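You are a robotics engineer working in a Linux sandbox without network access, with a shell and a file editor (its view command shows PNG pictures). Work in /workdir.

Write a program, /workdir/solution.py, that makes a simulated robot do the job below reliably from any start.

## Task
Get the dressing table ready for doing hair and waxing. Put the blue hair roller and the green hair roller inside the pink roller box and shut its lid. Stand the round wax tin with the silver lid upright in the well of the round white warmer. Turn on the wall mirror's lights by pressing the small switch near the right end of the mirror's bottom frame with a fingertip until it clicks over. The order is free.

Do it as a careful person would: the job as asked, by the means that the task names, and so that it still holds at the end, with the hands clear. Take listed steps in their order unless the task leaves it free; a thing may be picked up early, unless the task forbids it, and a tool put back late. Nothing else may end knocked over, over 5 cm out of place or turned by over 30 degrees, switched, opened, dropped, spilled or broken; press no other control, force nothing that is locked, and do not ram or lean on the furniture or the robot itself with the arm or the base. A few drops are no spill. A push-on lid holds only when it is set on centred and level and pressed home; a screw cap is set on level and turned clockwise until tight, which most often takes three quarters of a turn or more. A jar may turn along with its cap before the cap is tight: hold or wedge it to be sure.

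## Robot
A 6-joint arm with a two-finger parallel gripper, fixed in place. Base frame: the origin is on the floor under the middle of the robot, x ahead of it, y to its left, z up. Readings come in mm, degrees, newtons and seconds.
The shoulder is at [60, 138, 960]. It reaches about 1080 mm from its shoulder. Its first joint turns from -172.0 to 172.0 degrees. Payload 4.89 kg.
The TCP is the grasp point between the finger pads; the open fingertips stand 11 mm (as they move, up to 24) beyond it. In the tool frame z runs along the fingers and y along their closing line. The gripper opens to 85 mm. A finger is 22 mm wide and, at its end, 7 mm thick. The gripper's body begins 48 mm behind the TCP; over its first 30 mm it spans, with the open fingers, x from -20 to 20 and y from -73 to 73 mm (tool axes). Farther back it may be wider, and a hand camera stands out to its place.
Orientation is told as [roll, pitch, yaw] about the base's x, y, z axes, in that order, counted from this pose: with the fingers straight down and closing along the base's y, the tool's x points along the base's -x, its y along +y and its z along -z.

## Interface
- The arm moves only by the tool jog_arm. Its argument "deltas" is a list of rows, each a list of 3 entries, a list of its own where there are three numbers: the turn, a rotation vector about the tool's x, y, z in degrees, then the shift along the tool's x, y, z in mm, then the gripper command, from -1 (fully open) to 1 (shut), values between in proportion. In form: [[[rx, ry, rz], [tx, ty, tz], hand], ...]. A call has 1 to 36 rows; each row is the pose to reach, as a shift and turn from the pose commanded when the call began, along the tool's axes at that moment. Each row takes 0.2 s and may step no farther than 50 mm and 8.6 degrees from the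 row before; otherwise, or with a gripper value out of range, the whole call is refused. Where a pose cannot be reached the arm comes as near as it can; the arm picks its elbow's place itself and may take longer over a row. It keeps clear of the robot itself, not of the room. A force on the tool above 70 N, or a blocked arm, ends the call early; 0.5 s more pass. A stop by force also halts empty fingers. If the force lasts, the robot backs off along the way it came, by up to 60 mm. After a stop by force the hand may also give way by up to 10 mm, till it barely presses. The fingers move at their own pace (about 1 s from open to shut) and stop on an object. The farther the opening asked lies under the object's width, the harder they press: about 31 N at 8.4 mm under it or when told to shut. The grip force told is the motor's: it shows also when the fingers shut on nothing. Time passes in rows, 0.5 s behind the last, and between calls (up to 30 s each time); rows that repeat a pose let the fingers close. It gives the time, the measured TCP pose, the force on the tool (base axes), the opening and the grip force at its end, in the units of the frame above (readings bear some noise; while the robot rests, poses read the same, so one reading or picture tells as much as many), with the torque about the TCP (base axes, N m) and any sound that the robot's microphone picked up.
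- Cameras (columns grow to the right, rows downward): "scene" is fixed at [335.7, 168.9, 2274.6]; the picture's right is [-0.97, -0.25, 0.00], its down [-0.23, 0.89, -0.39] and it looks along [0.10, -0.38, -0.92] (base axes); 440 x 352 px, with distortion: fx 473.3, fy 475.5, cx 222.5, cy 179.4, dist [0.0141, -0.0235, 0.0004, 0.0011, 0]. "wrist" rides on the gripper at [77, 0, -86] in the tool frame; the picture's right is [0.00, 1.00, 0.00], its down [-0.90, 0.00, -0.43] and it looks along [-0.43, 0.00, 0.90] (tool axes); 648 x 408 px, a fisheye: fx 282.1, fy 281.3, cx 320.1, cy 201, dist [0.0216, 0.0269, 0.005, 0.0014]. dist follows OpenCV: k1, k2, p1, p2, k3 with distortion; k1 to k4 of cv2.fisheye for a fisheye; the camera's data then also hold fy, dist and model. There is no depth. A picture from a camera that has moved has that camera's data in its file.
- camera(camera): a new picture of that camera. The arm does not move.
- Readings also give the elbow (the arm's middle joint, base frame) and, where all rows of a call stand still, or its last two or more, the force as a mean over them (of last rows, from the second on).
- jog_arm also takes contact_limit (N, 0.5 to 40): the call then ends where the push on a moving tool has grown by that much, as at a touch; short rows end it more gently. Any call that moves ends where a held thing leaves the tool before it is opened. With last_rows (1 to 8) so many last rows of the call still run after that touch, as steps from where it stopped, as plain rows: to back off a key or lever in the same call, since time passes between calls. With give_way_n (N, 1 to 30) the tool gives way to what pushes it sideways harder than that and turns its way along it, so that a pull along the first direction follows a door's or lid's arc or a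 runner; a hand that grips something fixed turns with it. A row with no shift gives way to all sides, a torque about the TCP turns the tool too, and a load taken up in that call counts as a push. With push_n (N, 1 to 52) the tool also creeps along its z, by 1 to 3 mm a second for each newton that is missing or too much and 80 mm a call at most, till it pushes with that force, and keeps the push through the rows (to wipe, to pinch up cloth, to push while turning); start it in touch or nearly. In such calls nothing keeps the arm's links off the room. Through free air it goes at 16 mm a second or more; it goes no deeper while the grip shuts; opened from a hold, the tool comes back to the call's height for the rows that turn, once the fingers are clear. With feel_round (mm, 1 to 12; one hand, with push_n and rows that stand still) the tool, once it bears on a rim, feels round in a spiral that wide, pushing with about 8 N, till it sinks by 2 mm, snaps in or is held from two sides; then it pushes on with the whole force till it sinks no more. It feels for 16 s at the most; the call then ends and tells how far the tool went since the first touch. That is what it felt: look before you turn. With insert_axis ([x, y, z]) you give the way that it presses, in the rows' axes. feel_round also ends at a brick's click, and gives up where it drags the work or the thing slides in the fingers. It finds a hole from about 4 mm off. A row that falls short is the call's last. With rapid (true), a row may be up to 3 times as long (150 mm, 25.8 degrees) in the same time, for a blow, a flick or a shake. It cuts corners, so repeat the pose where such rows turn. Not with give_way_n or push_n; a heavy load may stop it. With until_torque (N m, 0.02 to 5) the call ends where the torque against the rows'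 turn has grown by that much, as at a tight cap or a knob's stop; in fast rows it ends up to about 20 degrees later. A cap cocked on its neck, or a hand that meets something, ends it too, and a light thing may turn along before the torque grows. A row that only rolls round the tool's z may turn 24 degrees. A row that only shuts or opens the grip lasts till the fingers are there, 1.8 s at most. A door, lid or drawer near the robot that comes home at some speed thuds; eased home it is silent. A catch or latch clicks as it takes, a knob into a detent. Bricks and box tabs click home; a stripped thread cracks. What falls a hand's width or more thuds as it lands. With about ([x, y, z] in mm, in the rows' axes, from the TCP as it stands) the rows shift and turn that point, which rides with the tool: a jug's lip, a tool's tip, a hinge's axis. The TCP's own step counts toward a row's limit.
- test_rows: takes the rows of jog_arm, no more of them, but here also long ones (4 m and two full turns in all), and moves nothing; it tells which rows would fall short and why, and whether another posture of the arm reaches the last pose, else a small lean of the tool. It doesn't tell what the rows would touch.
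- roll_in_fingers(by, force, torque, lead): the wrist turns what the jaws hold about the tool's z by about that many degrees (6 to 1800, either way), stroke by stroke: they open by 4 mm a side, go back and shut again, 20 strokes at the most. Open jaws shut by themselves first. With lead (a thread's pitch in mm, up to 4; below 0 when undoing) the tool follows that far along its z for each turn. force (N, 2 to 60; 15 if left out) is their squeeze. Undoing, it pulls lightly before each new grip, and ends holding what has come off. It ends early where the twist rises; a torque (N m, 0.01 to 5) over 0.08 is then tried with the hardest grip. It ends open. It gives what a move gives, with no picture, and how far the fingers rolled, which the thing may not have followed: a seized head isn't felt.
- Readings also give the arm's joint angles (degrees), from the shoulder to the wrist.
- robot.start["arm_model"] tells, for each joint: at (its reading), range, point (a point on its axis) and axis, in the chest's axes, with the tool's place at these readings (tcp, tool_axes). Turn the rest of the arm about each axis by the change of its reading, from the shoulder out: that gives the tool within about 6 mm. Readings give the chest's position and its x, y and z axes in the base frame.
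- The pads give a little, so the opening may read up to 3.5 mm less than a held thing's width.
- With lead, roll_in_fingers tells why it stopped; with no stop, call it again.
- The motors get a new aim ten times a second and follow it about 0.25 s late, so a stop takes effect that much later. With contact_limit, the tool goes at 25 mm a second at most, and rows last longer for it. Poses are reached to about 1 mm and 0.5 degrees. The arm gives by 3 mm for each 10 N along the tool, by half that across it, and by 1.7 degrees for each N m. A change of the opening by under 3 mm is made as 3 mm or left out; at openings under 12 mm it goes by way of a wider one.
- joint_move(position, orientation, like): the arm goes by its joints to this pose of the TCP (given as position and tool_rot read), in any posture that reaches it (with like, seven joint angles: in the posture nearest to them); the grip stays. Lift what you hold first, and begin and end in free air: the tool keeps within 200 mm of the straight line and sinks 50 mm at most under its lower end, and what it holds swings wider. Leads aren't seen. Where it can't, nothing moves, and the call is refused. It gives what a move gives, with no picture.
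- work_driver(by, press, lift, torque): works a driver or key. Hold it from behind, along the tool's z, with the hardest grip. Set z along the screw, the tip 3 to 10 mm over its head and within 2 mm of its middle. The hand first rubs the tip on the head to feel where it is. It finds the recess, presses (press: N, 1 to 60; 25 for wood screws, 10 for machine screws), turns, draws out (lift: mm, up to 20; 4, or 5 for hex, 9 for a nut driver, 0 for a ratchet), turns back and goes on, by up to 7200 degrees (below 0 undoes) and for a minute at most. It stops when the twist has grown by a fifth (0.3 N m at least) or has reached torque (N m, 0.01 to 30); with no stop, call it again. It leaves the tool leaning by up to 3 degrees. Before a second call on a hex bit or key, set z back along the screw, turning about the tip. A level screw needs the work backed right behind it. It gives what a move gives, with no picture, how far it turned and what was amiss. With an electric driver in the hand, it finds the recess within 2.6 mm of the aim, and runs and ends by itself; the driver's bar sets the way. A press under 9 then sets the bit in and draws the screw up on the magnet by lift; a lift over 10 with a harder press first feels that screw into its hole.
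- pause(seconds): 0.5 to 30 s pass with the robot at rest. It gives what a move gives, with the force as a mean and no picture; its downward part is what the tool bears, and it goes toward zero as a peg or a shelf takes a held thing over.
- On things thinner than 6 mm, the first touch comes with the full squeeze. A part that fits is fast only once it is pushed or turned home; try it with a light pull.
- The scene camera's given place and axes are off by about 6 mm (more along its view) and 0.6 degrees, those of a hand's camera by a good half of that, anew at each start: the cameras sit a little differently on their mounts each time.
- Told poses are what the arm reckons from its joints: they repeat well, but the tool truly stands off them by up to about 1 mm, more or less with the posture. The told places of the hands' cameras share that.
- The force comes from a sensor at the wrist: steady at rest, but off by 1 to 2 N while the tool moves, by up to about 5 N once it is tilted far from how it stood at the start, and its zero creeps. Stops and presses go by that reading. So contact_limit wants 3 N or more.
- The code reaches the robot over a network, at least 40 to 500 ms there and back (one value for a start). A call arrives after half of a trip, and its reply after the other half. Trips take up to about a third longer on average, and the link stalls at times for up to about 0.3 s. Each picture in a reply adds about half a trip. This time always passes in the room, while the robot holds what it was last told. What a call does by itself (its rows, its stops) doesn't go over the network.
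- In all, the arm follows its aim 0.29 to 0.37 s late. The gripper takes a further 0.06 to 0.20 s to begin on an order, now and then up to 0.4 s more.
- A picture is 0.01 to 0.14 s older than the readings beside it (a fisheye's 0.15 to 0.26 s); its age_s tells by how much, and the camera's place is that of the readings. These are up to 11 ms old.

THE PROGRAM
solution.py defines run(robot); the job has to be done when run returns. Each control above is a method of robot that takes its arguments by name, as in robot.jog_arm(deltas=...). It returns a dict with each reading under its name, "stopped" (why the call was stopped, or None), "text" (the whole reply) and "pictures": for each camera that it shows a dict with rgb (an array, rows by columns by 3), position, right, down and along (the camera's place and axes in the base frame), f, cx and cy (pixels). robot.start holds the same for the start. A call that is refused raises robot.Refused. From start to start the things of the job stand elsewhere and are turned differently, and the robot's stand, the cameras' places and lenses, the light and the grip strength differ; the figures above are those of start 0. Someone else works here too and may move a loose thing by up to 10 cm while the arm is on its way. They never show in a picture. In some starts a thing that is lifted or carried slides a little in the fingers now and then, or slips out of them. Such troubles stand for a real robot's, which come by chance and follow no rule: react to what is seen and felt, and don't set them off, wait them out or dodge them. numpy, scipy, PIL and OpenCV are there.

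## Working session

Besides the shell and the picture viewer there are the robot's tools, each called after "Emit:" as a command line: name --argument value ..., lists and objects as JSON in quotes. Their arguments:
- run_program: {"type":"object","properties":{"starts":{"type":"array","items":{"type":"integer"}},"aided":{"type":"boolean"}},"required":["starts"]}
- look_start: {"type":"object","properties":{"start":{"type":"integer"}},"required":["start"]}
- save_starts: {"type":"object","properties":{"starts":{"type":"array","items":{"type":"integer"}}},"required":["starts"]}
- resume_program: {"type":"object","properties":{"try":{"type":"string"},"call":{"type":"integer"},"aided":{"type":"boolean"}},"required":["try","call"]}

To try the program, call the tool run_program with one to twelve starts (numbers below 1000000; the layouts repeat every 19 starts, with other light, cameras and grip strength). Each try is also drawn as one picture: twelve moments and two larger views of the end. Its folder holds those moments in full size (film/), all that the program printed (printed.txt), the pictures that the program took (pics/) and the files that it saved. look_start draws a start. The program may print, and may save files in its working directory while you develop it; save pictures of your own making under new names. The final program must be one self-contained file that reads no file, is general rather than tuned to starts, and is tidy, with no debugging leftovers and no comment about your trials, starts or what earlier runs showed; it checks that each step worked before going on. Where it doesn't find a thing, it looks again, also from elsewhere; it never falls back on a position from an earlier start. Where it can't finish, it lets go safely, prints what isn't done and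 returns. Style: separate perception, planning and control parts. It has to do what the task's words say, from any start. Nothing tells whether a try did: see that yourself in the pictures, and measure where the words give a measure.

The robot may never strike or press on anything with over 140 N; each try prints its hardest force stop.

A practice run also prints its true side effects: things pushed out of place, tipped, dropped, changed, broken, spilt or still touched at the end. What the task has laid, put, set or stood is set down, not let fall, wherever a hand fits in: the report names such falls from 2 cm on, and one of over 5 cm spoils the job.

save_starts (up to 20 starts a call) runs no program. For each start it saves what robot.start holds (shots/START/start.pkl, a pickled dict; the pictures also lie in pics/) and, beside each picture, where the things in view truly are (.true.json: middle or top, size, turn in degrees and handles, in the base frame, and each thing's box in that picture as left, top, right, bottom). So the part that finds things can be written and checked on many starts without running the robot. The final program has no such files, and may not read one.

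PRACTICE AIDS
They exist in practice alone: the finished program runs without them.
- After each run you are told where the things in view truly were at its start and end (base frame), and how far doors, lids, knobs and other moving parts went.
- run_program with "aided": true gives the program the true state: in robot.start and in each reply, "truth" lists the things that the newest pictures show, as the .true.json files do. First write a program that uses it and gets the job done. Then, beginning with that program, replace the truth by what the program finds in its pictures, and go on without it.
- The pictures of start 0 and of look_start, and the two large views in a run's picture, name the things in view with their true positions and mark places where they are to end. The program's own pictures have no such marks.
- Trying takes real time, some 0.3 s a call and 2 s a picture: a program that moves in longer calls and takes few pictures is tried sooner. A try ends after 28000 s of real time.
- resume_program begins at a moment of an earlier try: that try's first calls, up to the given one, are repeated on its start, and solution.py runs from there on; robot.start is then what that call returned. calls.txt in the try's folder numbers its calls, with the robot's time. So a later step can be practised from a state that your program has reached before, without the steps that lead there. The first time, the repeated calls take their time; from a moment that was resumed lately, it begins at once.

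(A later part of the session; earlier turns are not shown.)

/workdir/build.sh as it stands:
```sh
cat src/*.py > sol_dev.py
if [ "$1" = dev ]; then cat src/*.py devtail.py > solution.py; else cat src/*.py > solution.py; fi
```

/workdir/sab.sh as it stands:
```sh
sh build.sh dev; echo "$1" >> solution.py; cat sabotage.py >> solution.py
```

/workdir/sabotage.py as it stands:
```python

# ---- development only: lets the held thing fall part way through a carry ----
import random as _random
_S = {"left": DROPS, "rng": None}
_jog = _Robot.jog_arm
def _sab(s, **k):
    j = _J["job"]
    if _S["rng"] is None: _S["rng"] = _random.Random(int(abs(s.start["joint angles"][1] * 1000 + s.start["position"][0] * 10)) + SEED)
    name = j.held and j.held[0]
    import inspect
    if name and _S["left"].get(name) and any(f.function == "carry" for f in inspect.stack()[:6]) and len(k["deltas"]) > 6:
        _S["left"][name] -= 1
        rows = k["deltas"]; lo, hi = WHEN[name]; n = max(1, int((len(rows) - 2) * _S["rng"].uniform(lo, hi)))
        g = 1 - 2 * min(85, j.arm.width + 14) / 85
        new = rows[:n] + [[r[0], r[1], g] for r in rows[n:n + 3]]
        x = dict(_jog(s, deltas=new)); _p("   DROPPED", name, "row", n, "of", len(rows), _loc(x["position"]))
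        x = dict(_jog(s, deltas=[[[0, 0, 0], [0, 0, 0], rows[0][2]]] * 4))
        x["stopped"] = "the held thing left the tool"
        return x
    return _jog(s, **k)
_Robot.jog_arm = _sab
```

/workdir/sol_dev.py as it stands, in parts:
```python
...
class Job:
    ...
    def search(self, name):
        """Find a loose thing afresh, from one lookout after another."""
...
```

Emit:
run_program --starts '[38,39,40,41,42,43,44,45,46,47]' --aided false

```text
start 38: the program ran to its end; ended at 165 s after 73 calls; force stops 0; side effects: none; picture: runs/014_start38/film.png
truly, at the start (base frame, mm): hair roller middle [627.0, -21.0, 811.0], turned -131.0 degrees; roller box top [761.0, -139.0, 827.0], turned -135.0 degrees; hair roller middle [730.0, 28.0, 811.0], turned -155.0 degrees; roller box lid middle [838.0, -216.0, 903.0], turned to 100.0 degrees (shut 0.0, open 100.0); honey wax tin middle [523.0, -85.0, 816.0], turned -135.0 degrees; wax warmer well top [622.0, -297.0, 815.0], turned -135.0 degrees; mirror light switch middle [442.0, -706.0, 1110.0], turned to -0.0 degrees (shut 0.0, open 40.0)
truly, at the end (base frame, mm): hair roller middle [766.0, -100.0, 860.0], turned -132.0 degrees; roller box top [761.0, -139.0, 827.0], turned -135.0 degrees; hair roller middle [723.0, -142.0, 860.0], turned 169.0 degrees; roller box lid middle [760.0, -137.0, 882.0], turned to -0.0 degrees (shut 0.0, open 100.0); honey wax tin middle [623.0, -298.0, 851.0], turned -135.0 degrees; mirror light switch middle [437.0, -710.0, 1110.0], turned to 39.9 degrees (shut 0.0, open 40.0); honey wax tin lid middle [623.0, -298.0, 883.0], turned -135.0 degrees; roller box switch middle [647.0, -105.0, 805.0], turned to 0.0 degrees (shut 0.0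, open 40.0); wax warmer dial middle [564.0, -239.0, 820.0], turned to 0.0 degrees (shut 0.0, open 180.0); hair roller middle [778.0, -155.0, 860.0], turned -135.0 degrees; press-on nail stand middle [417.0, -163.0, 789.0], turned -55.0 degrees; hot roller box middle [750.0, -127.0, 812.0], turned -135.0 degrees; hair roller middle [820.0, -113.0, 860.0], turned -135.0 degrees; wax warmer middle [622.0, -297.0, 822.0], turned -135.0 degrees; curling clamp middle [404.0, -326.0, 822.0], turned to -0.0 degrees (shut 0.0, open 18.0); hot roller box cord middle [859.0, -212.0, 835.0]
truly, parts that move: roller box lid turns from 0 (shut) to 100 (open) degrees: 100 at the start, -0 to 100 on the way, -0 at the end; mirror light switch turns from 0 (shut) to 40 (open) degrees: -0 at the start, -0 to 39.9 on the way, 39.9 at the end; wax warmer dial turns from 0 (shut) to 180 (open) degrees: 0 at the start, 0 to 0 on the way, 0 at the end; curling clamp turns from 0 (shut) to 18 (open) degrees: -0 at the start, -0 to -0 on the way, -0 at the end; roller box switch turns from 0 (shut) to 40 (open) degrees: 0 at the start, 0 to 0 on the way, 0 at the end; wide dresser drawer slides from 0 (shut) to 336 (open) mm: 0 at the start, 0 to 0 on the way, 0 at the end; lower right linen door turns from 0 (shut) to 100 (open) degrees: 0 at the start, 0 to 0 on the way, 0 at the end; curling iron key slides from 0 (shut) to 3 (open) mm: -0 at the start, -0 to -0 on the way, -0 at the end
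All done.

start 39: the program ran to its end; ended at 140 s after 74 calls; force stops 0; side effects: none; picture: runs/014_start39/film.png
truly, at the start (base frame, mm): hair roller middle [453.0, 495.0, 811.0], turned -142.0 degrees; roller box top [587.0, 490.0, 827.0], turned -90.0 degrees; hair roller middle [454.0, 414.0, 811.0], turned -103.0 degrees; roller box lid middle [695.0, 490.0, 903.0], turned to 100.0 degrees (shut 0.0, open 100.0); honey wax tin middle [380.0, 360.0, 816.0], turned -90.0 degrees; wax warmer well top [600.0, 280.0, 815.0], turned -90.0 degrees; mirror light switch middle [762.0, -137.0, 1110.0], turned to -0.0 degrees (shut 0.0, open 40.0)
truly, at the end (base frame, mm): hair roller middle [562.0, 521.0, 860.0], turned -123.0 degrees; hair roller middle [569.0, 450.0, 860.0], turned -123.0 degrees; roller box lid middle [585.0, 490.0, 882.0], turned to -0.0 degrees (shut 0.0, open 100.0); honey wax tin middle [601.0, 280.0, 851.0], turned -90.0 degrees; mirror light switch middle [762.0, -143.0, 1110.0], turned to 39.9 degrees (shut 0.0, open 40.0); honey wax tin lid middle [601.0, 280.0, 883.0], turned -90.0 degrees; roller box switch middle [482.0, 433.0, 805.0], turned to 0.0 degrees (shut 0.0, open 40.0); wax warmer dial middle [518.0, 280.0, 820.0], turned to 0.0 degrees (shut 0.0, open 180.0); hair roller middle [610.0, 490.0, 860.0], turned -90.0 degrees; hair roller middle [610.0, 550.0, 860.0], turned -90.0 degrees; hot roller box middle [570.0, 490.0, 812.0], turned -90.0 degrees; press-on nail stand middle [360.0, 230.0, 789.0], turned -10.0 degrees; wax warmer middle [600.0, 280.0, 822.0], turned -90.0 degrees; curling clamp middle [466.0, 105.0, 822.0], turned to -0.0 degrees (shut 0.0, open 18.0); hot roller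 box cord middle [707.0, 507.0, 835.0]; curling iron middle [472.0, 105.0, 797.0], turned -90.0 degrees
truly, parts that move: roller box lid turns from 0 (shut) to 100 (open) degrees: 100 at the start, -0 to 100 on the way, -0 at the end; mirror light switch turns from 0 (shut) to 40 (open) degrees: -0 at the start, -0 to 39.9 on the way, 39.9 at the end; wax warmer dial turns from 0 (shut) to 180 (open) degrees: 0 at the start, 0 to 0 on the way, 0 at the end; curling clamp turns from 0 (shut) to 18 (open) degrees: -0 at the start, -0 to -0 on the way, -0 at the end; roller box switch turns from 0 (shut) to 40 (open) degrees: 0 at the start, 0 to 0 on the way, 0 at the end; wide dresser drawer slides from 0 (shut) to 336 (open) mm: 0 at the start, 0 to 0 on the way, 0 at the end; curling iron key slides from 0 (shut) to 3 (open) mm: -0 at the start, -0 to -0 on the way, -0 at the end; nail lamp key slides from 0 (shut) to 3 (open) mm: -0 at the start, -0 to -0 on the way, -0 at the end
All done.

start 40: the program ran to its end; ended at 142 s after 73 calls; force stops 0; side effects: none; picture: runs/014_start40/film.png
truly, at the start (base frame, mm): hair roller middle [600.0, 98.0, 811.0], turned -1.0 degrees; roller box top [797.0, -103.0, 827.0], turned -135.0 degrees; hair roller middle [636.0, 6.0, 811.0], turned 166.0 degrees; roller box lid middle [873.0, -180.0, 903.0], turned to 100.0 degrees (shut 0.0, open 100.0); honey wax tin middle [559.0, -49.0, 816.0], turned -135.0 degrees; wax warmer well top [658.0, -262.0, 815.0], turned -135.0 degrees
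truly, at the end (base frame, mm): hair roller middle [800.0, -67.0, 860.0], turned -2.0 degrees; hair roller middle [757.0, -110.0, 860.0], turned 169.0 degrees; roller box lid middle [795.0, -102.0, 882.0], turned to -0.0 degrees (shut 0.0, open 100.0); honey wax tin middle [659.0, -261.0, 851.0], turned -135.0 degrees; honey wax tin lid middle [659.0, -261.0, 883.0], turned -135.0 degrees; roller box switch middle [682.0, -69.0, 805.0], turned to 0.0 degrees (shut 0.0, open 40.0); wax warmer dial middle [600.0, -203.0, 820.0], turned to 0.0 degrees (shut 0.0, open 180.0); hair roller middle [813.0, -120.0, 860.0], turned -135.0 degrees; press-on nail stand middle [453.0, -127.0, 789.0], turned -55.0 degrees; hot roller box middle [785.0, -92.0, 812.0], turned -135.0 degrees; wax warmer middle [658.0, -261.0, 822.0], turned -135.0 degrees; curling clamp middle [439.0, -291.0, 822.0], turned to -0.0 degrees (shut 0.0, open 18.0); hot roller box cord middle [894.0, -177.0, 835.0]; curling iron middle [444.0, -295.0, 797.0], turned -135.0 degrees; hot roller box plug middle [933.0, -240.0, 897.0], turned -135.0 degrees; curling iron key middle [527.0, -378.0, 815.0], slid to -0.0 (shut 0.0, open 3.0)
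truly, parts that move: roller box lid turns from 0 (shut) to 100 (open) degrees: 100 at the start, -0 to 100 on the way, -0 at the end; wax warmer dial turns from 0 (shut) to 180 (open) degrees: 0 at the start, 0 to 0 on the way, 0 at the end; curling clamp turns from 0 (shut) to 18 (open) degrees: -0 at the start, -0 to -0 on the way, -0 at the end; roller box switch turns from 0 (shut) to 40 (open) degrees: 0 at the start, 0 to 0 on the way, 0 at the end; wide dresser drawer slides from 0 (shut) to 336 (open) mm: 0 at the start, 0 to 0 on the way, 0 at the end; curling iron key slides from 0 (shut) to 3 (open) mm: -0 at the start, -0 to -0 on the way, -0 at the end; mirror light switch turns from 0 (shut) to 40 (open) degrees: -0 at the start, -0 to 39.9 on the way, 39.9 at the end; nail lamp key slides from 0 (shut) to 3 (open) mm: -0 at the start, -0 to -0 on the way, -0 at the end
All done.

start 41: the program ran to its end; ended at 138 s after 74 calls; force stops 0; side effects: none; picture: runs/014_start41/film.png
truly, at the start (base frame, mm): hair roller middle [447.0, 528.0, 811.0], turned 177.0 degrees; roller box top [587.0, 540.0, 827.0], turned -90.0 degrees; hair roller middle [483.0, 383.0, 811.0], turned -58.0 degrees; roller box lid middle [695.0, 540.0, 903.0], turned to 100.0 degrees (shut 0.0, open 100.0); honey wax tin middle [380.0, 410.0, 816.0], turned -90.0 degrees; wax warmer well top [600.0, 330.0, 815.0], turned -90.0 degrees; mirror light switch middle [762.0, -87.0, 1110.0], turned to -0.0 degrees (shut 0.0, open 40.0)
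truly, at the end (base frame, mm): hair roller middle [563.0, 571.0, 860.0], turned -163.0 degrees; roller box top [587.0, 540.0, 827.0], turned -90.0 degrees; hair roller middle [569.0, 499.0, 860.0], turned -48.0 degrees; roller box lid middle [585.0, 540.0, 882.0], turned to -0.0 degrees (shut 0.0, open 100.0); honey wax tin middle [601.0, 330.0, 851.0], turned -90.0 degrees; mirror light switch middle [762.0, -93.0, 1110.0], turned to 39.9 degrees (shut 0.0, open 40.0); honey wax tin lid middle [601.0, 330.0, 883.0], turned -90.0 degrees; roller box switch middle [482.0, 483.0, 805.0], turned to 0.0 degrees (shut 0.0, open 40.0); wax warmer dial middle [518.0, 330.0, 820.0], turned to 0.0 degrees (shut 0.0, open 180.0); hair roller middle [610.0, 540.0, 860.0], turned -90.0 degrees; hair roller middle [610.0, 600.0, 860.0], turned -90.0 degrees; hot roller box middle [570.0, 540.0, 812.0], turned -90.0 degrees; press-on nail stand middle [360.0, 280.0, 789.0], turned -10.0 degrees; wax warmer middle [600.0, 330.0, 822.0], turned -90.0 degrees; curling clamp middle [466.0, 155.0, 822.0], turned to -0.0 degrees (shut 0.0, open 18.0); hot roller box cord middle [707.0, 557.0, 835.0]
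truly, parts that move: roller box lid turns from 0 (shut) to 100 (open) degrees: 100 at the start, -0 to 100 on the way, -0 at the end; mirror light switch turns from 0 (shut) to 40 (open) degrees: -0 at the start, -0 to 39.9 on the way, 39.9 at the end; wax warmer dial turns from 0 (shut) to 180 (open) degrees: 0 at the start, 0 to 0 on the way, 0 at the end; curling clamp turns from 0 (shut) to 18 (open) degrees: -0 at the start, -0 to -0 on the way, -0 at the end; roller box switch turns from 0 (shut) to 40 (open) degrees: 0 at the start, 0 to 0 on the way, 0 at the end; wide dresser drawer slides from 0 (shut) to 336 (open) mm: 0 at the start, 0 to 0 on the way, 0 at the end; curling iron key slides from 0 (shut) to 3 (open) mm: -0 at the start, -0 to -0 on the way, -0 at the end; nail lamp key slides from 0 (shut) to 3 (open) mm: -0 at the start, -0 to -0 on the way, -0 at the end
All done.

start 42: the program ran to its end; ended at 144 s after 74 calls; force stops 0; side effects: none; picture: runs/014_start42/film.png
truly, at the start (base frame, mm): hair roller middle [745.0, -35.0, 811.0], turned -140.0 degrees; roller box top [797.0, -174.0, 827.0], turned -135.0 degrees; hair roller middle [515.0, -49.0, 811.0], turned 70.0 degrees; roller box lid middle [874.0, -251.0, 903.0], turned to 100.0 degrees (shut 0.0, open 100.0); honey wax tin middle [559.0, -120.0, 816.0], turned -135.0 degrees; wax warmer well top [658.0, -332.0, 815.0], turned -135.0 degrees
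truly, at the end (base frame, mm): hair roller middle [799.0, -136.0, 860.0], turned -140.0 degrees; roller box top [797.0, -174.0, 827.0], turned -135.0 degrees; hair roller middle [747.0, -189.0, 860.0], turned 70.0 degrees; roller box lid middle [795.0, -173.0, 882.0], turned to -0.0 degrees (shut 0.0, open 100.0); honey wax tin middle [658.0, -333.0, 851.0], turned -135.0 degrees; honey wax tin lid middle [658.0, -333.0, 883.0], turned -135.0 degrees; roller box switch middle [682.0, -140.0, 805.0], turned to 0.0 degrees (shut 0.0, open 40.0); wax warmer dial middle [599.0, -274.0, 820.0], turned to 0.0 degrees (shut 0.0, open 180.0); hair roller middle [813.0, -191.0, 860.0], turned -135.0 degrees; hair roller middle [856.0, -148.0, 860.0], turned -135.0 degrees; hot roller box middle [785.0, -162.0, 812.0], turned -135.0 degrees; wax warmer middle [658.0, -332.0, 822.0], turned -135.0 degrees; press-on nail stand middle [453.0, -198.0, 789.0], turned -55.0 degrees; curling clamp middle [439.0, -362.0, 822.0], turned to -0.0 degrees (shut 0.0, open 18.0); hot roller box cord middle [894.0, -247.0, 835.0]; curling iron middle [444.0, -366.0, 797.0], turned -135.0 degrees
truly, parts that move: roller box lid turns from 0 (shut) to 100 (open) degrees: 100 at the start, -0 to 100 on the way, -0 at the end; wax warmer dial turns from 0 (shut) to 180 (open) degrees: 0 at the start, 0 to 0 on the way, 0 at the end; curling clamp turns from 0 (shut) to 18 (open) degrees: -0 at the start, -0 to -0 on the way, -0 at the end; roller box switch turns from 0 (shut) to 40 (open) degrees: 0 at the start, 0 to 0 on the way, 0 at the end; wide dresser drawer slides from 0 (shut) to 336 (open) mm: 0 at the start, 0 to 0 on the way, 0 at the end; curling iron key slides from 0 (shut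) to 3 (open) mm: -0 at the start, -0 to -0 on the way, -0 at the end; mirror light switch turns from 0 (shut) to 40 (open) degrees: -0 at the start, -0 to 39.9 on the way, 39.9 at the end; nail lamp key slides from 0 (shut) to 3 (open) mm: -0 at the start, -0 to -0 on the way, -0 at the end
All done.

start 43: the program ran to its end; ended at 148 s after 73 calls; force stops 0; side effects: none; picture: runs/014_start43/film.png
truly, at the start (base frame, mm): hair roller middle [367.0, 522.0, 811.0], turned -167.0 degrees; roller box top [587.0, 440.0, 827.0], turned -90.0 degrees; hair roller middle [329.0, 387.0, 811.0], turned -179.0 degrees; roller box lid middle [695.0, 440.0, 903.0], turned to 100.0 degrees (shut 0.0, open 100.0); honey wax tin middle [380.0, 310.0, 816.0], turned -90.0 degrees; wax warmer well top [600.0, 230.0, 815.0], turned -90.0 degrees; mirror light switch middle [762.0, -187.0, 1110.0], turned to -0.0 degrees (shut 0.0, open 40.0); hair dryer middle [420.0, -165.0, 820.0], turned -90.0 degrees
truly, at the end (base frame, mm): hair roller middle [562.0, 467.0, 860.0], turned 141.0 degrees; roller box top [587.0, 440.0, 827.0], turned -90.0 degrees; hair roller middle [567.0, 392.0, 860.0], turned -152.0 degrees; roller box lid middle [585.0, 440.0, 882.0], turned to -0.0 degrees (shut 0.0, open 100.0); honey wax tin middle [601.0, 230.0, 851.0], turned -90.0 degrees; honey wax tin lid middle [601.0, 230.0, 883.0], turned -90.0 degrees; roller box switch middle [482.0, 383.0, 805.0], turned to 0.0 degrees (shut 0.0, open 40.0); wax warmer dial middle [518.0, 230.0, 820.0], turned to 0.0 degrees (shut 0.0, open 180.0); hair roller middle [610.0, 440.0, 860.0], turned -90.0 degrees; press-on nail stand middle [360.0, 180.0, 789.0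], turned -10.0 degrees; hot roller box middle [570.0, 440.0, 812.0], turned -90.0 degrees; hair roller middle [610.0, 500.0, 860.0], turned -90.0 degrees; wax warmer middle [600.0, 230.0, 822.0], turned -90.0 degrees; curling clamp middle [466.0, 55.0, 822.0], turned to -0.0 degrees (shut 0.0, open 18.0); hot roller box cord middle [707.0, 457.0, 835.0]; curling iron middle [472.0, 55.0, 797.0], turned -90.0 degrees
truly, parts that move: roller box lid turns from 0 (shut) to 100 (open) degrees: 100 at the start, -0 to 100 on the way, -0 at the end; mirror light switch turns from 0 (shut) to 40 (open) degrees: -0 at the start, -0 to 39.9 on the way, 39.9 at the end; roller box switch turns from 0 (shut) to 40 (open) degrees: 0 at the start, 0 to 0 on the way, 0 at the end; wax warmer dial turns from 0 (shut) to 180 (open) degrees: 0 at the start, 0 to 0 on the way, 0 at the end; curling clamp turns from 0 (shut) to 18 (open) degrees: -0 at the start, -0 to -0 on the way, -0 at the end; wide dresser drawer slides from 0 (shut) to 336 (open) mm: 0 at the start, 0 to 0 on the way, 0 at the end; lower right linen door turns from 0 (shut) to 100 (open) degrees: 0 at the start, 0 to 0 on the way, 0 at the end; curling iron key slides from 0 (shut) to 3 (open) mm: -0 at the start, -0 to -0 on the way, -0 at the end
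All done.

start 44: the program ran to its end; ended at 142 s after 73 calls; force stops 0; side effects: none; picture: runs/014_start44/film.png
truly, at the start (base frame, mm): hair roller middle [711.0, -13.0, 811.0], turned 92.0 degrees; roller box top [797.0, -174.0, 827.0], turned -135.0 degrees; hair roller middle [529.0, -34.0, 811.0], turned -76.0 degrees; roller box lid middle [874.0, -251.0, 903.0], turned to 100.0 degrees (shut 0.0, open 100.0); honey wax tin middle [559.0, -120.0, 816.0], turned -135.0 degrees; wax warmer well top [658.0, -332.0, 815.0], turned -135.0 degrees; mirror light switch middle [477.0, -741.0, 1110.0], turned to -0.0 degrees (shut 0.0, open 40.0)
truly, at the end (base frame, mm): hair roller middle [801.0, -136.0, 860.0], turned 93.0 degrees; hair roller middle [746.0, -191.0, 860.0], turned -76.0 degrees; roller box lid middle [795.0, -173.0, 882.0], turned to -0.0 degrees (shut 0.0, open 100.0); honey wax tin middle [660.0, -332.0, 851.0], turned -135.0 degrees; mirror light switch middle [473.0, -746.0, 1110.0], turned to 39.9 degrees (shut 0.0, open 40.0); honey wax tin lid middle [660.0, -332.0, 883.0], turned -135.0 degrees; roller box switch middle [682.0, -140.0, 805.0], turned to 0.0 degrees (shut 0.0, open 40.0); wax warmer dial middle [600.0, -274.0, 820.0], turned to 0.0 degrees (shut 0.0, open 180.0); hair roller middle [813.0, -191.0, 860.0], turned -135.0 degrees; press-on nail stand middle [453.0, -198.0, 789.0], turned -55.0 degrees; hot roller box middle [785.0, -162.0, 812.0], turned -135.0 degrees; wax warmer middle [658.0, -332.0, 822.0], turned -135.0 degrees; curling clamp middle [439.0, -362.0, 822.0], turned to -0.0 degrees (shut 0.0, open 18.0); hot roller box cord middle [894.0, -247.0, 835.0];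 curling iron middle [444.0, -366.0, 797.0], turned -135.0 degrees; hot roller box plug middle [933.0, -311.0, 897.0], turned -135.0 degrees
truly, parts that move: roller box lid turns from 0 (shut) to 100 (open) degrees: 100 at the start, -0 to 100 on the way, -0 at the end; mirror light switch turns from 0 (shut) to 40 (open) degrees: -0 at the start, -0 to 39.9 on the way, 39.9 at the end; wax warmer dial turns from 0 (shut) to 180 (open) degrees: 0 at the start, 0 to 0 on the way, 0 at the end; curling clamp turns from 0 (shut) to 18 (open) degrees: -0 at the start, -0 to -0 on the way, -0 at the end; roller box switch turns from 0 (shut) to 40 (open) degrees: 0 at the start, 0 to 0 on the way, 0 at the end; wide dresser drawer slides from 0 (shut) to 336 (open) mm: 0 at the start, 0 to 0 on the way, 0 at the end; curling iron key slides from 0 (shut) to 3 (open) mm: -0 at the start, -0 to -0 on the way, -0 at the end; nail lamp key slides from 0 (shut) to 3 (open) mm: -0 at the start, -0 to -0 on the way, -0 at the end
All done.

start 45: the program ran to its end; ended at 164 s after 73 calls; force stops 0; side effects: none; picture: runs/014_start45/film.png
truly, at the start (base frame, mm): hair roller middle [721.0, 91.0, 811.0], turned 55.0 degrees; roller box top [832.0, -68.0, 827.0], turned -135.0 degrees; hair roller middle [738.0, 34.0, 811.0], turned -18.0 degrees; roller box lid middle [909.0, -145.0, 903.0], turned to 100.0 degrees (shut 0.0, open 100.0); honey wax tin middle [594.0, -14.0, 816.0], turned -135.0 degrees; wax warmer well top [693.0, -226.0, 815.0], turned -135.0 degrees; mirror light switch middle [512.0, -635.0, 1110.0], turned to -0.0 degrees (shut 0.0, open 40.0)
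truly, at the end (base frame, mm): hair roller middle [834.0, -32.0, 860.0], turned 57.0 degrees; roller box top [832.0, -68.0, 827.0], turned -135.0 degrees; hair roller middle [785.0, -90.0, 860.0], turned -6.0 degrees; roller box lid middle [831.0, -67.0, 882.0], turned to -0.0 degrees (shut 0.0, open 100.0); honey wax tin middle [694.0, -227.0, 851.0], turned -135.0 degrees; mirror light switch middle [508.0, -640.0, 1110.0], turned to 39.9 degrees (shut 0.0, open 40.0); honey wax tin lid middle [694.0, -227.0, 883.0], turned -135.0 degrees; roller box switch middle [717.0, -34.0, 805.0], turned to 0.0 degrees (shut 0.0, open 40.0); wax warmer dial middle [635.0, -168.0, 820.0], turned to 0.0 degrees (shut 0.0, open 180.0); hair roller middle [849.0, -85.0, 860.0], turned -135.0 degrees; press-on nail stand middle [488.0, -92.0, 789.0], turned -55.0 degrees; hot roller box middle [820.0, -57.0, 812.0], turned -135.0 degrees; hair roller middle [891.0, -42.0, 860.0], turned -135.0 degrees; wax warmer middle [693.0, -226.0, 822.0], turned -135.0 degrees; curling clamp middle [475.0, -256.0, 822.0], turned to -0.0 degrees (shut 0.0, open 18.0); hot roller box cord middle [929.0, -141.0, 835.0]
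truly, parts that move: roller box lid turns from 0 (shut) to 100 (open) degrees: 100 at the start, -0 to 100 on the way, -0 at the end; mirror light switch turns from 0 (shut) to 40 (open) degrees: -0 at the start, -0 to 39.9 on the way, 39.9 at the end; wax warmer dial turns from 0 (shut) to 180 (open) degrees: 0 at the start, 0 to 0 on the way, 0 at the end; curling clamp turns from 0 (shut) to 18 (open) degrees: -0 at the start, -0 to -0 on the way, -0 at the end; roller box switch turns from 0 (shut) to 40 (open) degrees: 0 at the start, 0 to 0 on the way, 0 at the end; wide dresser drawer slides from 0 (shut) to 336 (open) mm: 0 at the start, 0 to 0 on the way, 0 at the end; lower right linen door turns from 0 (shut) to 100 (open) degrees: 0 at the start, 0 to 0 on the way, 0 at the end; curling iron key slides from 0 (shut) to 3 (open) mm: -0 at the start, -0 to -0 on the way, -0 at the end
All done.

start 46: the program ran to its end; ended at 150 s after 73 calls; force stops 0; side effects: none; picture: runs/014_start46/film.png
truly, at the start (base frame, mm): hair roller middle [650.0, 134.0, 811.0], turned 89.0 degrees; roller box top [797.0, -103.0, 827.0], turned -135.0 degrees; hair roller middle [705.0, -13.0, 811.0], turned 46.0 degrees; roller box lid middle [873.0, -180.0, 903.0], turned to 100.0 degrees (shut 0.0, open 100.0); honey wax tin middle [559.0, -49.0, 816.0], turned -135.0 degrees; wax warmer well top [658.0, -262.0, 815.0], turned -135.0 degrees; mirror light switch middle [477.0, -671.0, 1110.0], turned to -0.0 degrees (shut 0.0, open 40.0)
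truly, at the end (base frame, mm): hair roller middle [798.0, -68.0, 860.0], turned 92.0 degrees; roller box top [797.0, -103.0, 827.0], turned -135.0 degrees; hair roller middle [738.0, -126.0, 860.0], turned 13.0 degrees; roller box lid middle [795.0, -102.0, 882.0], turned to -0.0 degrees (shut 0.0, open 100.0); honey wax tin middle [659.0, -262.0, 851.0], turned -135.0 degrees; mirror light switch middle [473.0, -675.0, 1110.0], turned to 39.9 degrees (shut 0.0, open 40.0); honey wax tin lid middle [659.0, -262.0, 883.0], turned -135.0 degrees; roller box switch middle [682.0, -69.0, 805.0], turned to 0.0 degrees (shut 0.0, open 40.0); wax warmer dial middle [599.0, -203.0, 820.0], turned to 0.0 degrees (shut 0.0, open 180.0); hair roller middle [813.0, -120.0, 860.0], turned -135.0 degrees; press-on nail stand middle [453.0, -127.0, 789.0], turned -55.0 degrees; hot roller box middle [785.0, -92.0, 812.0], turned -135.0 degrees; wax warmer middle [658.0, -262.0, 822.0], turned -135.0 degrees; curling clamp middle [439.0, -291.0, 822.0], turned to -0.0 degrees (shut 0.0, open 18.0); curling iron middle [444.0, -295.0, 797.0], turned -135.0 degrees; hot roller box cord middle [894.0, -177.0, 835.0]
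truly, parts that move: roller box lid turns from 0 (shut) to 100 (open) degrees: 100 at the start, -0 to 100 on the way, -0 at the end; mirror light switch turns from 0 (shut) to 40 (open) degrees: -0 at the start, -0 to 39.9 on the way, 39.9 at the end; wax warmer dial turns from 0 (shut) to 180 (open) degrees: 0 at the start, 0 to 0 on the way, 0 at the end; curling clamp turns from 0 (shut) to 18 (open) degrees: -0 at the start, -0 to -0 on the way, -0 at the end; roller box switch turns from 0 (shut) to 40 (open) degrees: 0 at the start, 0 to 0 on the way, 0 at the end; wide dresser drawer slides from 0 (shut) to 336 (open) mm: 0 at the start, 0 to 0 on the way, 0 at the end; lower right linen door turns from 0 (shut) to 100 (open) degrees: 0 at the start, 0 to 0 on the way, 0 at the end; curling iron key slides from 0 (shut) to 3 (open) mm: -0 at the start, -0 to -0 on the way, -0 at the end
All done.

start 47: the program ran to its end; ended at 144 s after 74 calls; force stops 0; side effects: none; picture: runs/014_start47/film.png
truly, at the start (base frame, mm): hair roller middle [439.0, 508.0, 811.0], turned -79.0 degrees; roller box top [587.0, 440.0, 827.0], turned -90.0 degrees; hair roller middle [435.0, 387.0, 811.0], turned -176.0 degrees; roller box lid middle [695.0, 440.0, 903.0], turned to 100.0 degrees (shut 0.0, open 100.0); honey wax tin middle [380.0, 310.0, 816.0], turned -90.0 degrees; wax warmer well top [600.0, 230.0, 815.0], turned -90.0 degrees; mirror light switch middle [762.0, -187.0, 1110.0], turned to -0.0 degrees (shut 0.0, open 40.0)
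truly, at the end (base frame, mm): hair roller middle [561.0, 469.0, 860.0], turned -80.0 degrees; roller box top [587.0, 440.0, 827.0], turned -90.0 degrees; hair roller middle [572.0, 397.0, 860.0], turned 164.0 degrees; roller box lid middle [585.0, 440.0, 882.0], turned to -0.0 degrees (shut 0.0, open 100.0); honey wax tin middle [601.0, 229.0, 851.0], turned -90.0 degrees; mirror light switch middle [762.0, -193.0, 1110.0], turned to 39.9 degrees (shut 0.0, open 40.0); honey wax tin lid middle [601.0, 229.0, 883.0], turned -90.0 degrees; roller box switch middle [482.0, 383.0, 805.0], turned to 0.0 degrees (shut 0.0, open 40.0); wax warmer dial middle [518.0, 230.0, 820.0], turned to 0.0 degrees (shut 0.0, open 180.0); hair roller middle [610.0, 440.0, 860.0], turned -90.0 degrees; hot roller box middle [570.0, 440.0, 812.0], turned -90.0 degrees; press-on nail stand middle [360.0, 180.0, 789.0], turned -10.0 degrees; wax warmer middle [600.0, 230.0, 822.0], turned -90.0 degrees; curling clamp middle [466.0, 55.0, 822.0], turned to -0.0 degrees (shut 0.0, open 18.0); hot roller box cord middle [707.0, 457.0, 835.0]; curling iron middle [472.0, 55.0, 797.0], turned -90.0 degrees
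truly, parts that move: roller box lid turns from 0 (shut) to 100 (open) degrees: 100 at the start, -0 to 100 on the way, -0 at the end; mirror light switch turns from 0 (shut) to 40 (open) degrees: -0 at the start, -0 to 39.9 on the way, 39.9 at the end; roller box switch turns from 0 (shut) to 40 (open) degrees: 0 at the start, 0 to 0 on the way, 0 at the end; wax warmer dial turns from 0 (shut) to 180 (open) degrees: 0 at the start, 0 to 0 on the way, 0 at the end; curling clamp turns from 0 (shut) to 18 (open) degrees: -0 at the start, -0 to -0 on the way, -0 at the end; wide dresser drawer slides from 0 (shut) to 336 (open) mm: 0 at the start, 0 to 0 on the way, 0 at the end; curling iron key slides from 0 (shut) to 3 (open) mm: -0 at the start, -0 to -0 on the way, -0 at the end; nail lamp key slides from 0 (shut) to 3 (open) mm: -0 at the start, -0 to -0 on the way, -0 at the end
All done.
```

View /workdir/runs/014_start45/film.png

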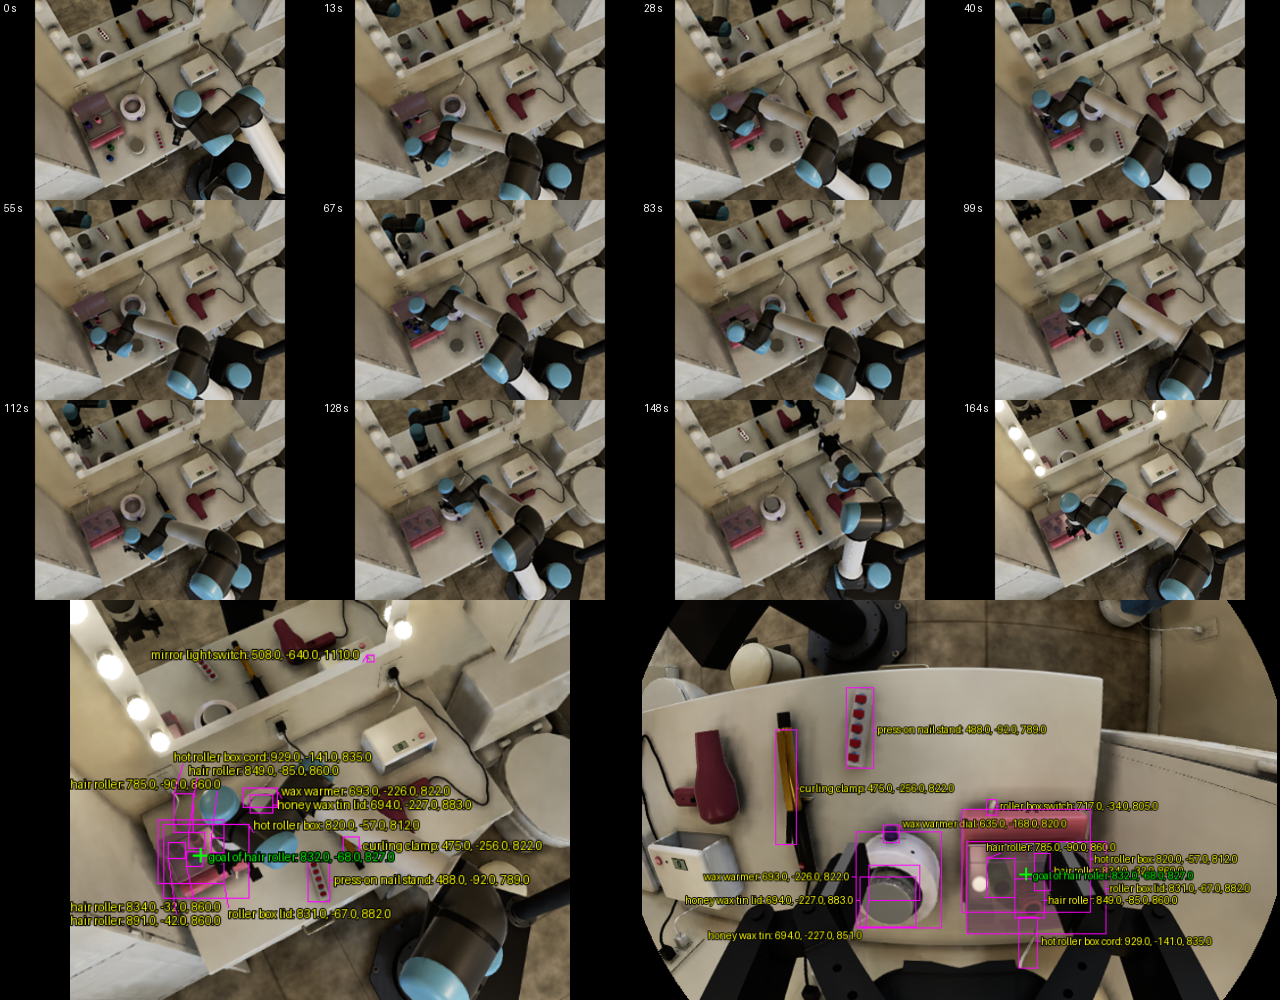

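```bash
cd /workdir && cat runs/014_start45/log.txt | cut -c1-150; cat runs/014_*/printed.txt | sort | uniq -c
```

```text
[  3.6 c2] fit_box -> [825.3, -75.0, 0.0] y-46.86 
[  3.6 c2] fit_warmer -> [17.3, -201.2, 865.0] 
[  3.6 c2] find tin -> [-203.6, -128.7, 816.5] tilt 0 (0.5s)
[  3.6 c2] find blue -> [-195.2, 36.8, 811.0] tilt 0 
[  3.6 c2] find green -> [-141.2, 9.9, 811.0] tilt 0 
[  3.6 c2] find rose -> None 
[  3.6 c2] find purple -> None 
[  8.2 c4] fit_box -> [-1.4, 6.5, 0.0] y-45.05 
[  8.2 c4] find tin -> None (0.7s)
[  8.2 c4] find blue -> None 
[  8.2 c4] find green -> [-140.8, 9.4, 811.0] tilt 0 
[  8.2 c4] find rose -> [22.1, 8.8, 860.0] tilt 0 
[  8.2 c4] find purple -> [19.9, 69.1, 860.0] tilt 0 
[  8.2 c4] plan_grasp blue -> [-195.2, 36.8, 839.5] y-47 p0 w32 o56 (0.5s)
[ 13.4 c6] find tin -> None (0.6s)
[ 13.4 c6] find green -> [-139.6, 9.4, 811.0] tilt 0 
[ 13.4 c6] find rose -> None 
[ 13.4 c6] find purple -> None 
[ 13.4 c6] find blue -> [-193.7, 35.7, 811.0] tilt 0 
[ 13.4 c6] plan_grasp blue -> [-193.7, 35.7, 839.5] y-47 p0 w32 o56 (0.3s)
[ 21.4 c9]    jog [-193.5, 35.8, 839.7] w 31.9 33.5 F [0.2, 0.0, 0.6]  
[ 23.2 c10]    jog [-193.8, 35.8, 845.6] w 31.9 33.4 F [0.0, 0.1, -0.4]  
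[ 23.2 c10] plan_stowing blue -> [-26.2, 35.6, 888.8] y-45 p0 (1.2s)
[ 27.9 c11]    jog [-25.9, 36.8, 919.6] w 31.9 33.6 F [0.0, 0.3, 0.0]  
[ 27.9 c12] find_held_roller blue -> [-25.2, 35.7, 890.5] tilt 0 
[ 30.6 c13]    jog [-26.3, 36.1, 919.6] w 31.9 33.3 F [0.3, 0.2, -0.1]  
[ 34.1 c14]    jog [-26.0, 35.3, 888.5] w 31.9 33.5 F [0.0, -0.5, 0.6] touch 
[ 34.1 c14] land -> -0.31 
[ 39.8 c18] fit_box -> [-1.7, 9.0, 0.0] y-44.83 
[ 39.8 c18] find tin -> None (0.6s)
[ 39.8 c18] find green -> [-141.0, 9.3, 811.0] tilt 0 
[ 39.8 c18] find rose -> [22.1, 9.2, 860.0] tilt 0 
[ 39.8 c18] find purple -> [19.8, 69.3, 860.0] tilt 0 
[ 39.8 c18] find blue -> [-26.4, 35.0, 860.0] tilt 0 
[ 39.8 c18] plan_grasp green -> [-141.0, 9.3, 839.5] y-57 p0 w32 o56 (0.4s)
[ 44.0 c20] find tin -> [-203.7, -128.1, 817.5] tilt 0 (0.7s)
[ 44.0 c20] find blue -> None 
[ 44.0 c20] find rose -> None 
[ 44.0 c20] find purple -> None 
[ 44.0 c20] find green -> [-140.0, 9.5, 811.0] tilt 0 
[ 44.0 c20] plan_grasp green -> [-140.0, 9.5, 839.5] y-57 p0 w32 o56 (0.5s)
[ 52.8 c23]    jog [-140.4, 9.4, 839.6] w 31.2 32.9 F [0.4, 0.0, 0.4]  
[ 54.7 c24]    jog [-140.3, 9.4, 845.1] w 31.2 33.5 F [0.3, 0.0, 0.0]  
[ 54.7 c24] plan_stowing green -> [-18.3, -39.8, 888.6] y-45 p0 (1.0s)
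[ 59.0 c25]    jog [-18.5, -39.5, 920.2] w 31.2 33.4 F [0.3, 0.3, -0.2]  
[ 59.0 c26] find_held_roller green -> [-17.5, -40.7, 891.4] tilt 0 
[ 61.7 c27]    jog [-18.6, -39.5, 920.0] w 31.2 33.3 F [0.1, 0.3, 0.2]  
[ 65.2 c28]    jog [-17.8, -39.9, 888.4] w 31.2 33.3 F [0.3, 0.3, 0.8] touch 
[ 65.2 c28] land -> -0.21 
[ 70.8 c32] fit_box -> [-1.6, 8.8, 0.0] y-44.64 
[ 70.8 c32] find tin -> None (0.5s)
[ 70.8 c32] find blue -> [-26.4, 34.7, 860.0] tilt 0 
[ 70.8 c32] find rose -> [22.4, 8.6, 860.0] tilt 0 
[ 70.8 c32] find purple -> [19.7, 69.0, 860.0] tilt 0 
[ 70.8 c32] find green -> [-17.8, -41.5, 860.0] tilt 0 
[ 75.0 c33]    jog [127.3, 13.7, 1030.2] w 0.0 33.0 F [0.3, -0.6, 0.2]  
[ 78.3 c34]    jog [151.6, 14.8, 980.6] w 0.0 32.7 F [0.2, -0.5, 0.6]  
[ 82.8 c35]    jog [-39.9, 7.6, 973.6] w 0.0 32.3 F [0.3, -0.7, 0.7]  
[ 85.9 c36]    jog [-65.1, 7.0, 936.7] w 0.0 32.5 F [0.3, -0.4, 1.1]  
[ 87.8 c37]    jog [-44.1, 7.0, 961.1] w 0.0 32.2 F [-0.2, -0.1, 0.6]  
[ 92.0 c38]    jog [-43.8, 7.0, 923.0] w 0.0 30.7 F [0.3, -0.8, 1.7] touch  click
[ 92.0 c38] land -> -1.61 
[ 93.9 c39]    jog [-43.8, 7.1, 974.4] w 0.0 32.3 F [-0.4, -0.3, 0.0]  
[ 96.2 c41] lid_cover -> 0.75 
[ 96.2 c41] lid_cover -> 0.00 
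[ 99.4 c43] fit_warmer -> [17.3, -201.3, 865.0] 
[102.1 c45] find tin -> [-203.8, -128.8, 816.7] tilt 0 (0.7s)
[102.1 c45] plan_grasp tin -> [-203.8, -128.8, 838.8] y-47 p0 w75 o85 
[106.1 c47] find tin -> [-203.1, -128.2, 815.9] tilt 0 (0.5s)
[106.1 c47] plan_grasp tin -> [-203.1, -128.2, 838.0] y-47 p0 w75 o85 
[113.8 c50]    jog [-203.1, -128.1, 838.1] w 75.9 39.9 F [0.6, 1.0, 1.4]  
[115.7 c51]    jog [-203.3, -128.3, 843.3] w 75.9 40.6 F [0.0, -0.2, -1.7]  
[115.7 c51] plan_seating -> [17.3, -200.8, 874.7] y-47 p-0 
[120.0 c52]    jog [17.6, -201.5, 940.1] w 75.9 40.4 F [0.3, 0.0, -1.5]  
[120.0 c53] find_held_tin -> [16.4, -203.1, 920.6] tilt 1 (0.6s)
[120.0 c53] fit_warmer -> [18.8, -201.5, 865.0] 
[120.0 c53] plan_seating -> [19.8, -199.6, 872.0] y-47 p-1 
[123.1 c54]    jog [19.8, -199.2, 940.4] w 75.9 40.3 F [0.0, 0.2, -1.4]  
[127.9 c55]    jog [20.0, -200.0, 873.5] w 75.9 39.5 F [0.1, 0.1, -1.4] touch 
[127.9 c55] land -> 1.47 
[134.0 c59] find tin -> [18.5, -201.0, 853.0] tilt 0 
[140.7 c63] find_mirror -> [212.7, -718.3, 1078.4] y-44.67 
[140.7 c63] find_switch -> [208.7, -613.5, 1107.4] 
[144.8 c65] find_switch -> [208.7, -613.3, 1107.8] 
[144.8 c65] glare -> 0.86 
[147.6 c66]    jog [159.6, -582.7, 1113.8] w 0.0 32.6 F [0.0, -3.0, 0.2]  
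[149.8 c67]    jog [176.9, -582.7, 1113.7] w 0.0 32.8 F [-0.5, -2.3, 0.3] touch 
[149.8 c67] land -> 4.65 
[151.7 c68]    jog [172.5, -583.2, 1113.8] w 0.0 32.7 F [-0.1, -3.4, 0.6]  
[154.0 c69]    jog [172.0, -600.2, 1112.5] w 0.0 32.6 F [0.4, -2.6, 0.5]   click
[156.7 c70]    jog [121.7, -584.1, 1113.5] w 0.0 33.0 F [0.2, -3.4, 0.3]  
[158.6 c72] glare -> 1.35 
     10 All done.
```

```bash
cd /workdir && cat > wt.py <<'E'
import re,glob,sys,numpy as np
for f in sorted(glob.glob(f'runs/{sys.argv[1]}_*/log.txt')):
    L=open(f).read().split('\n'); out=[]; first={}
    for i,l in enumerate(L):
        m=re.search(r'find (\w+) -> \[([-\d.]+), ([-\d.]+), ([-\d.]+)',l)
        if m: first.setdefault(m[1],np.array(m.groups()[1:],float))
        m=re.search(r'plan_grasp (\w+) -> \[([-\d.]+), ([-\d.]+)',l)
        if m and 'jog' in L[i+1] and 'jog' in L[i+2]:
            F=[re.search(r'F (\[.*?\])',L[i+k])[1] for k in (1,2)]
            d=np.linalg.norm(np.array(m.groups()[1:],float)-first[m[1]][:2])
            out.append(f"{m[1]} d{d:.0f} {F[1]}")
    print(f.split('/')[1],*out,[l.split('-> ')[1].strip() for l in L if 'glare' in l or 'land' in l])
E
python3 wt.py 014; grep -h "find_held" runs/014_*/log.txt | awk '{print $(NF-1),$NF}' | sort | uniq -c; cat runs/014_start45/calls.txt | sed -n 7,11p | cut -c1-300
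```

```text
014_start38 blue d2 [0.4, -0.1, -0.5] green d5 [0.0, 0.3, 0.1] tin d1 [0.3, 0.3, -2.4] ['-0.46', '-0.14', '-1.41', '1.57', '0.77', '4.48', '1.43']
014_start39 blue d2 [0.2, 0.6, 0.3] green d1 [-0.1, 0.3, -0.2] tin d0 [0.0, 0.7, -2.0] ['-0.00', '-1.79', '-1.42', '1.66', '0.94', '4.51', '1.38']
014_start40 blue d2 [-0.6, -0.7, -0.5] green d2 [-0.7, 0.0, -0.4] tin d1 [-0.3, 0.1, -2.7] ['-0.40', '-0.00', '-2.01', '1.67', '0.92', '5.67', '1.39']
014_start41 blue d1 [0.0, 0.1, -0.2] green d1 [0.2, -0.2, -0.7] tin d0 [-0.5, 0.0, -2.5] ['0.39', '0.10', '-0.62', '1.98', '0.91', '4.03', '1.30']
014_start42 blue d2 [0.2, -0.4, 0.1] green d1 [0.3, 0.0, -0.1] tin d1 [0.3, 0.5, -1.9] ['-0.44', '-0.10', '-0.82', '1.57', '1.03', '7.15', '1.48']
014_start43 blue d4 [-0.3, -0.7, 0.8] green d1 [0.2, -0.2, -0.1] tin d0 [-0.2, -0.3, -2.2] ['0.20', '0.20', '-0.82', '2.27', '0.92', '4.90', '1.32']
014_start44 blue d1 [0.2, 0.2, -0.1] green d1 [0.0, 0.0, -0.6] tin d1 [0.3, -0.2, -1.6] ['-0.24', '-0.21', '-1.31', '1.58', '1.02', '4.37', '1.46']
014_start45 blue d2 [0.0, 0.1, -0.4] green d1 [0.3, 0.0, 0.0] tin d1 [0.0, -0.2, -1.7] ['-0.31', '-0.21', '-1.61', '1.47', '0.86', '4.65', '1.35']
014_start46 blue d2 [0.1, 0.0, 0.8] green d2 [0.3, 0.4, -0.3] tin d1 [-0.2, -0.3, -1.6] ['-0.30', '-0.04', '-1.22', '1.41', '0.81', '3.94', '1.46']
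014_start47 blue d1 [-0.4, -0.1, 0.3] green d1 [-0.2, -0.3, 0.2] tin d1 [-0.4, -0.3, -1.7] ['-0.06', '0.50', '-1.12', '1.85', '0.93', '0.69', '1.46']
      1 0 (0.6s)
      2 0 (0.7s)
      2 0 (0.9s)
      1 0 (1.5s)
      1 1 (0.5s)
      1 1 (0.6s)
      1 1 (0.7s)
      1 1 (0.8s)
     11 tilt 0
      8 tilt 1
      1 tilt 3
7 17.2 s jog_arm
8 19.7 s jog_arm
9 21.4 s jog_arm
10 23.2 s jog_arm
11 27.9 s jog_arm
```

```bash
cd /workdir && grep -l "left the tool" runs/*/log.txt runs/*/printed.txt 2>/dev/null; for f in runs/010_start4 runs/010_start5 runs/011_start17; do [ -f $f/log.txt ] && grep -B3 -A3 "left the tool" $f/log.txt | cut -c1-140; done; ls runs
```

```text
runs/010_start4/log.txt
runs/010_start5/log.txt
runs/011_start17/log.txt
runs/010_start4/printed.txt
runs/010_start5/printed.txt
runs/011_start17/printed.txt
runs/012_start17/printed.txt
runs/013_start13/printed.txt
runs/013_start15/printed.txt
runs/013_start17/printed.txt
runs/013_start8/printed.txt
[302.4 c111] plan_grasp tin -> [-206.6, -130.9, 838.6] y-45 p0 85.00 
[310.5 c114]    jog [-206.3, -130.9, 838.7] w 76.0 22.7 F [0.1, 0.4, 0.9]  
[310.5 c114] plan_seating -> [11.8, -210.7, 874.7] y-45 p-0 
[313.4 c115]    jog [-70.1, -180.5, 939.5] w 65.2 0.0 F [-0.3, 0.0, 0.4] stopped in row 10: the held thing left the tool; the commanded pose
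[319.6 c119]    TRUE ax tin [-132, -142, 816] t0; in lid [-132, -142, 848] t0
[319.6 c119] find tin -> [-135.4, -142.5, 821.1] tilt 0 (0.8s)
[319.6 c119] plan_grasp tin -> [-135.4, -142.5, 843.2] y-45 p0 85.00 
[106.4 c45] plan_grasp tin -> [-207.6, -129.4, 840.2] y3 p0 85.00 
[112.7 c48]    jog [-207.9, -129.4, 840.1] w 76.0 40.8 F [0.4, -1.1, 1.8]  
[112.7 c48] plan_seating -> [11.6, -209.4, 874.5] y3 p0 
[114.4 c49]    jog [-179.8, -140.0, 940.1] w 65.3 0.0 F [-0.4, 0.0, 0.4] stopped in row 6: the held thing left the tool; the commanded pose 
[119.1 c53]    TRUE ax tin [-208, -137, 816] t0; in lid [-208, -137, 848] t0
[119.1 c53] find tin -> [-208.3, -137.1, 816.7] tilt 0 (0.8s)
[119.1 c53] plan_grasp tin -> [-208.3, -137.1, 838.8] y3 p0 85.00 
[193.6 c96] plan_grasp tin -> [-206.3, -129.1, 838.6] y-45 p0 85.00 
[200.0 c99]    jog [-206.7, -129.0, 838.8] w 76.0 38.2 F [-0.1, -0.9, 1.2]  
[200.0 c99] plan_seating -> [10.6, -208.8, 874.8] y-45 p0 
[202.2 c100]    jog [-130.9, -156.5, 938.6] w 65.3 0.1 F [-0.4, 0.2, 0.1] stopped in row 8: the held thing left the tool; the commanded pose
[207.4 c104]    TRUE ax tin [-201, -74, 816] t0; in lid [-201, -74, 848] t0
[207.4 c104] fit_warmer -> [10.9, -208.7, 865.0] 
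[209.4 c106] find blue -> None 
--
[212.9 c108] plan_grasp tin -> [-200.7, -72.2, 838.2] y-45 p0 85.00 
[220.0 c111]    jog [-200.6, -71.6, 838.4] w 75.7 36.7 F [0.2, -0.2, 1.2]  
[220.0 c111] plan_seating -> [10.9, -208.1, 874.9] y-45 p0 
[221.9 c112]    jog [-162.9, -96.3, 939.3] w 65.3 0.0 F [0.1, 0.2, 0.3] stopped in row 6: the held thing left the tool; the commanded pose i
[226.9 c116]    TRUE ax tin [-200, -57, 816] t0; in lid [-200, -57, 848] t0
[226.9 c116] fit_warmer -> [10.8, -208.8, 865.0] 
[228.9 c118] find blue -> None 
--
[232.5 c120] plan_grasp tin -> [-201.0, -55.8, 839.3] y-45 p0 85.00 
[239.1 c123]    jog [-201.0, -56.0, 839.5] w 75.1 32.8 F [-0.6, -1.3, 2.3]  
[239.1 c123] plan_seating -> [10.8, -209.0, 874.9] y-45 p-0 
[241.1 c124]    jog [-145.2, -96.1, 939.8] w 65.3 0.1 F [-0.4, -0.5, 0.0] stopped in row 7: the held thing left the tool; the commanded pose
[245.9 c128]    TRUE ax tin [-203, -59, 816] t0; in lid [-203, -59, 848] t0
[245.9 c128] fit_warmer -> [11.0, -209.1, 865.0] 
[247.9 c130] find blue -> None 
002_start1
003_start1
004_start1
005_start1
006_start0
006_start3
006_start5
006_start7
008_start1
009_start0
010_start1
010_start2
010_start3
010_start4
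010_start5
010_start6
011_start10
011_start11
011_start12
011_start13
011_start14
011_start15
011_start16
011_start17
011_start18
011_start7
011_start8
011_start9
012_start17
013_start13
013_start15
013_start17
013_start8
014_start38
014_start39
014_start40
014_start41
014_start42
014_start43
014_start44
014_start45
014_start46
014_start47
```

```bash
cd /workdir && sh sab.sh 'DROPS={"blue":1,"green":1,"tin":1}; SEED=0; WHEN={"blue":(.2,.6),"green":(.5,.95),"tin":(.3,.75)}' && python3 -c "import solution" && rm -f log.txt
```

```text
(no output)
```

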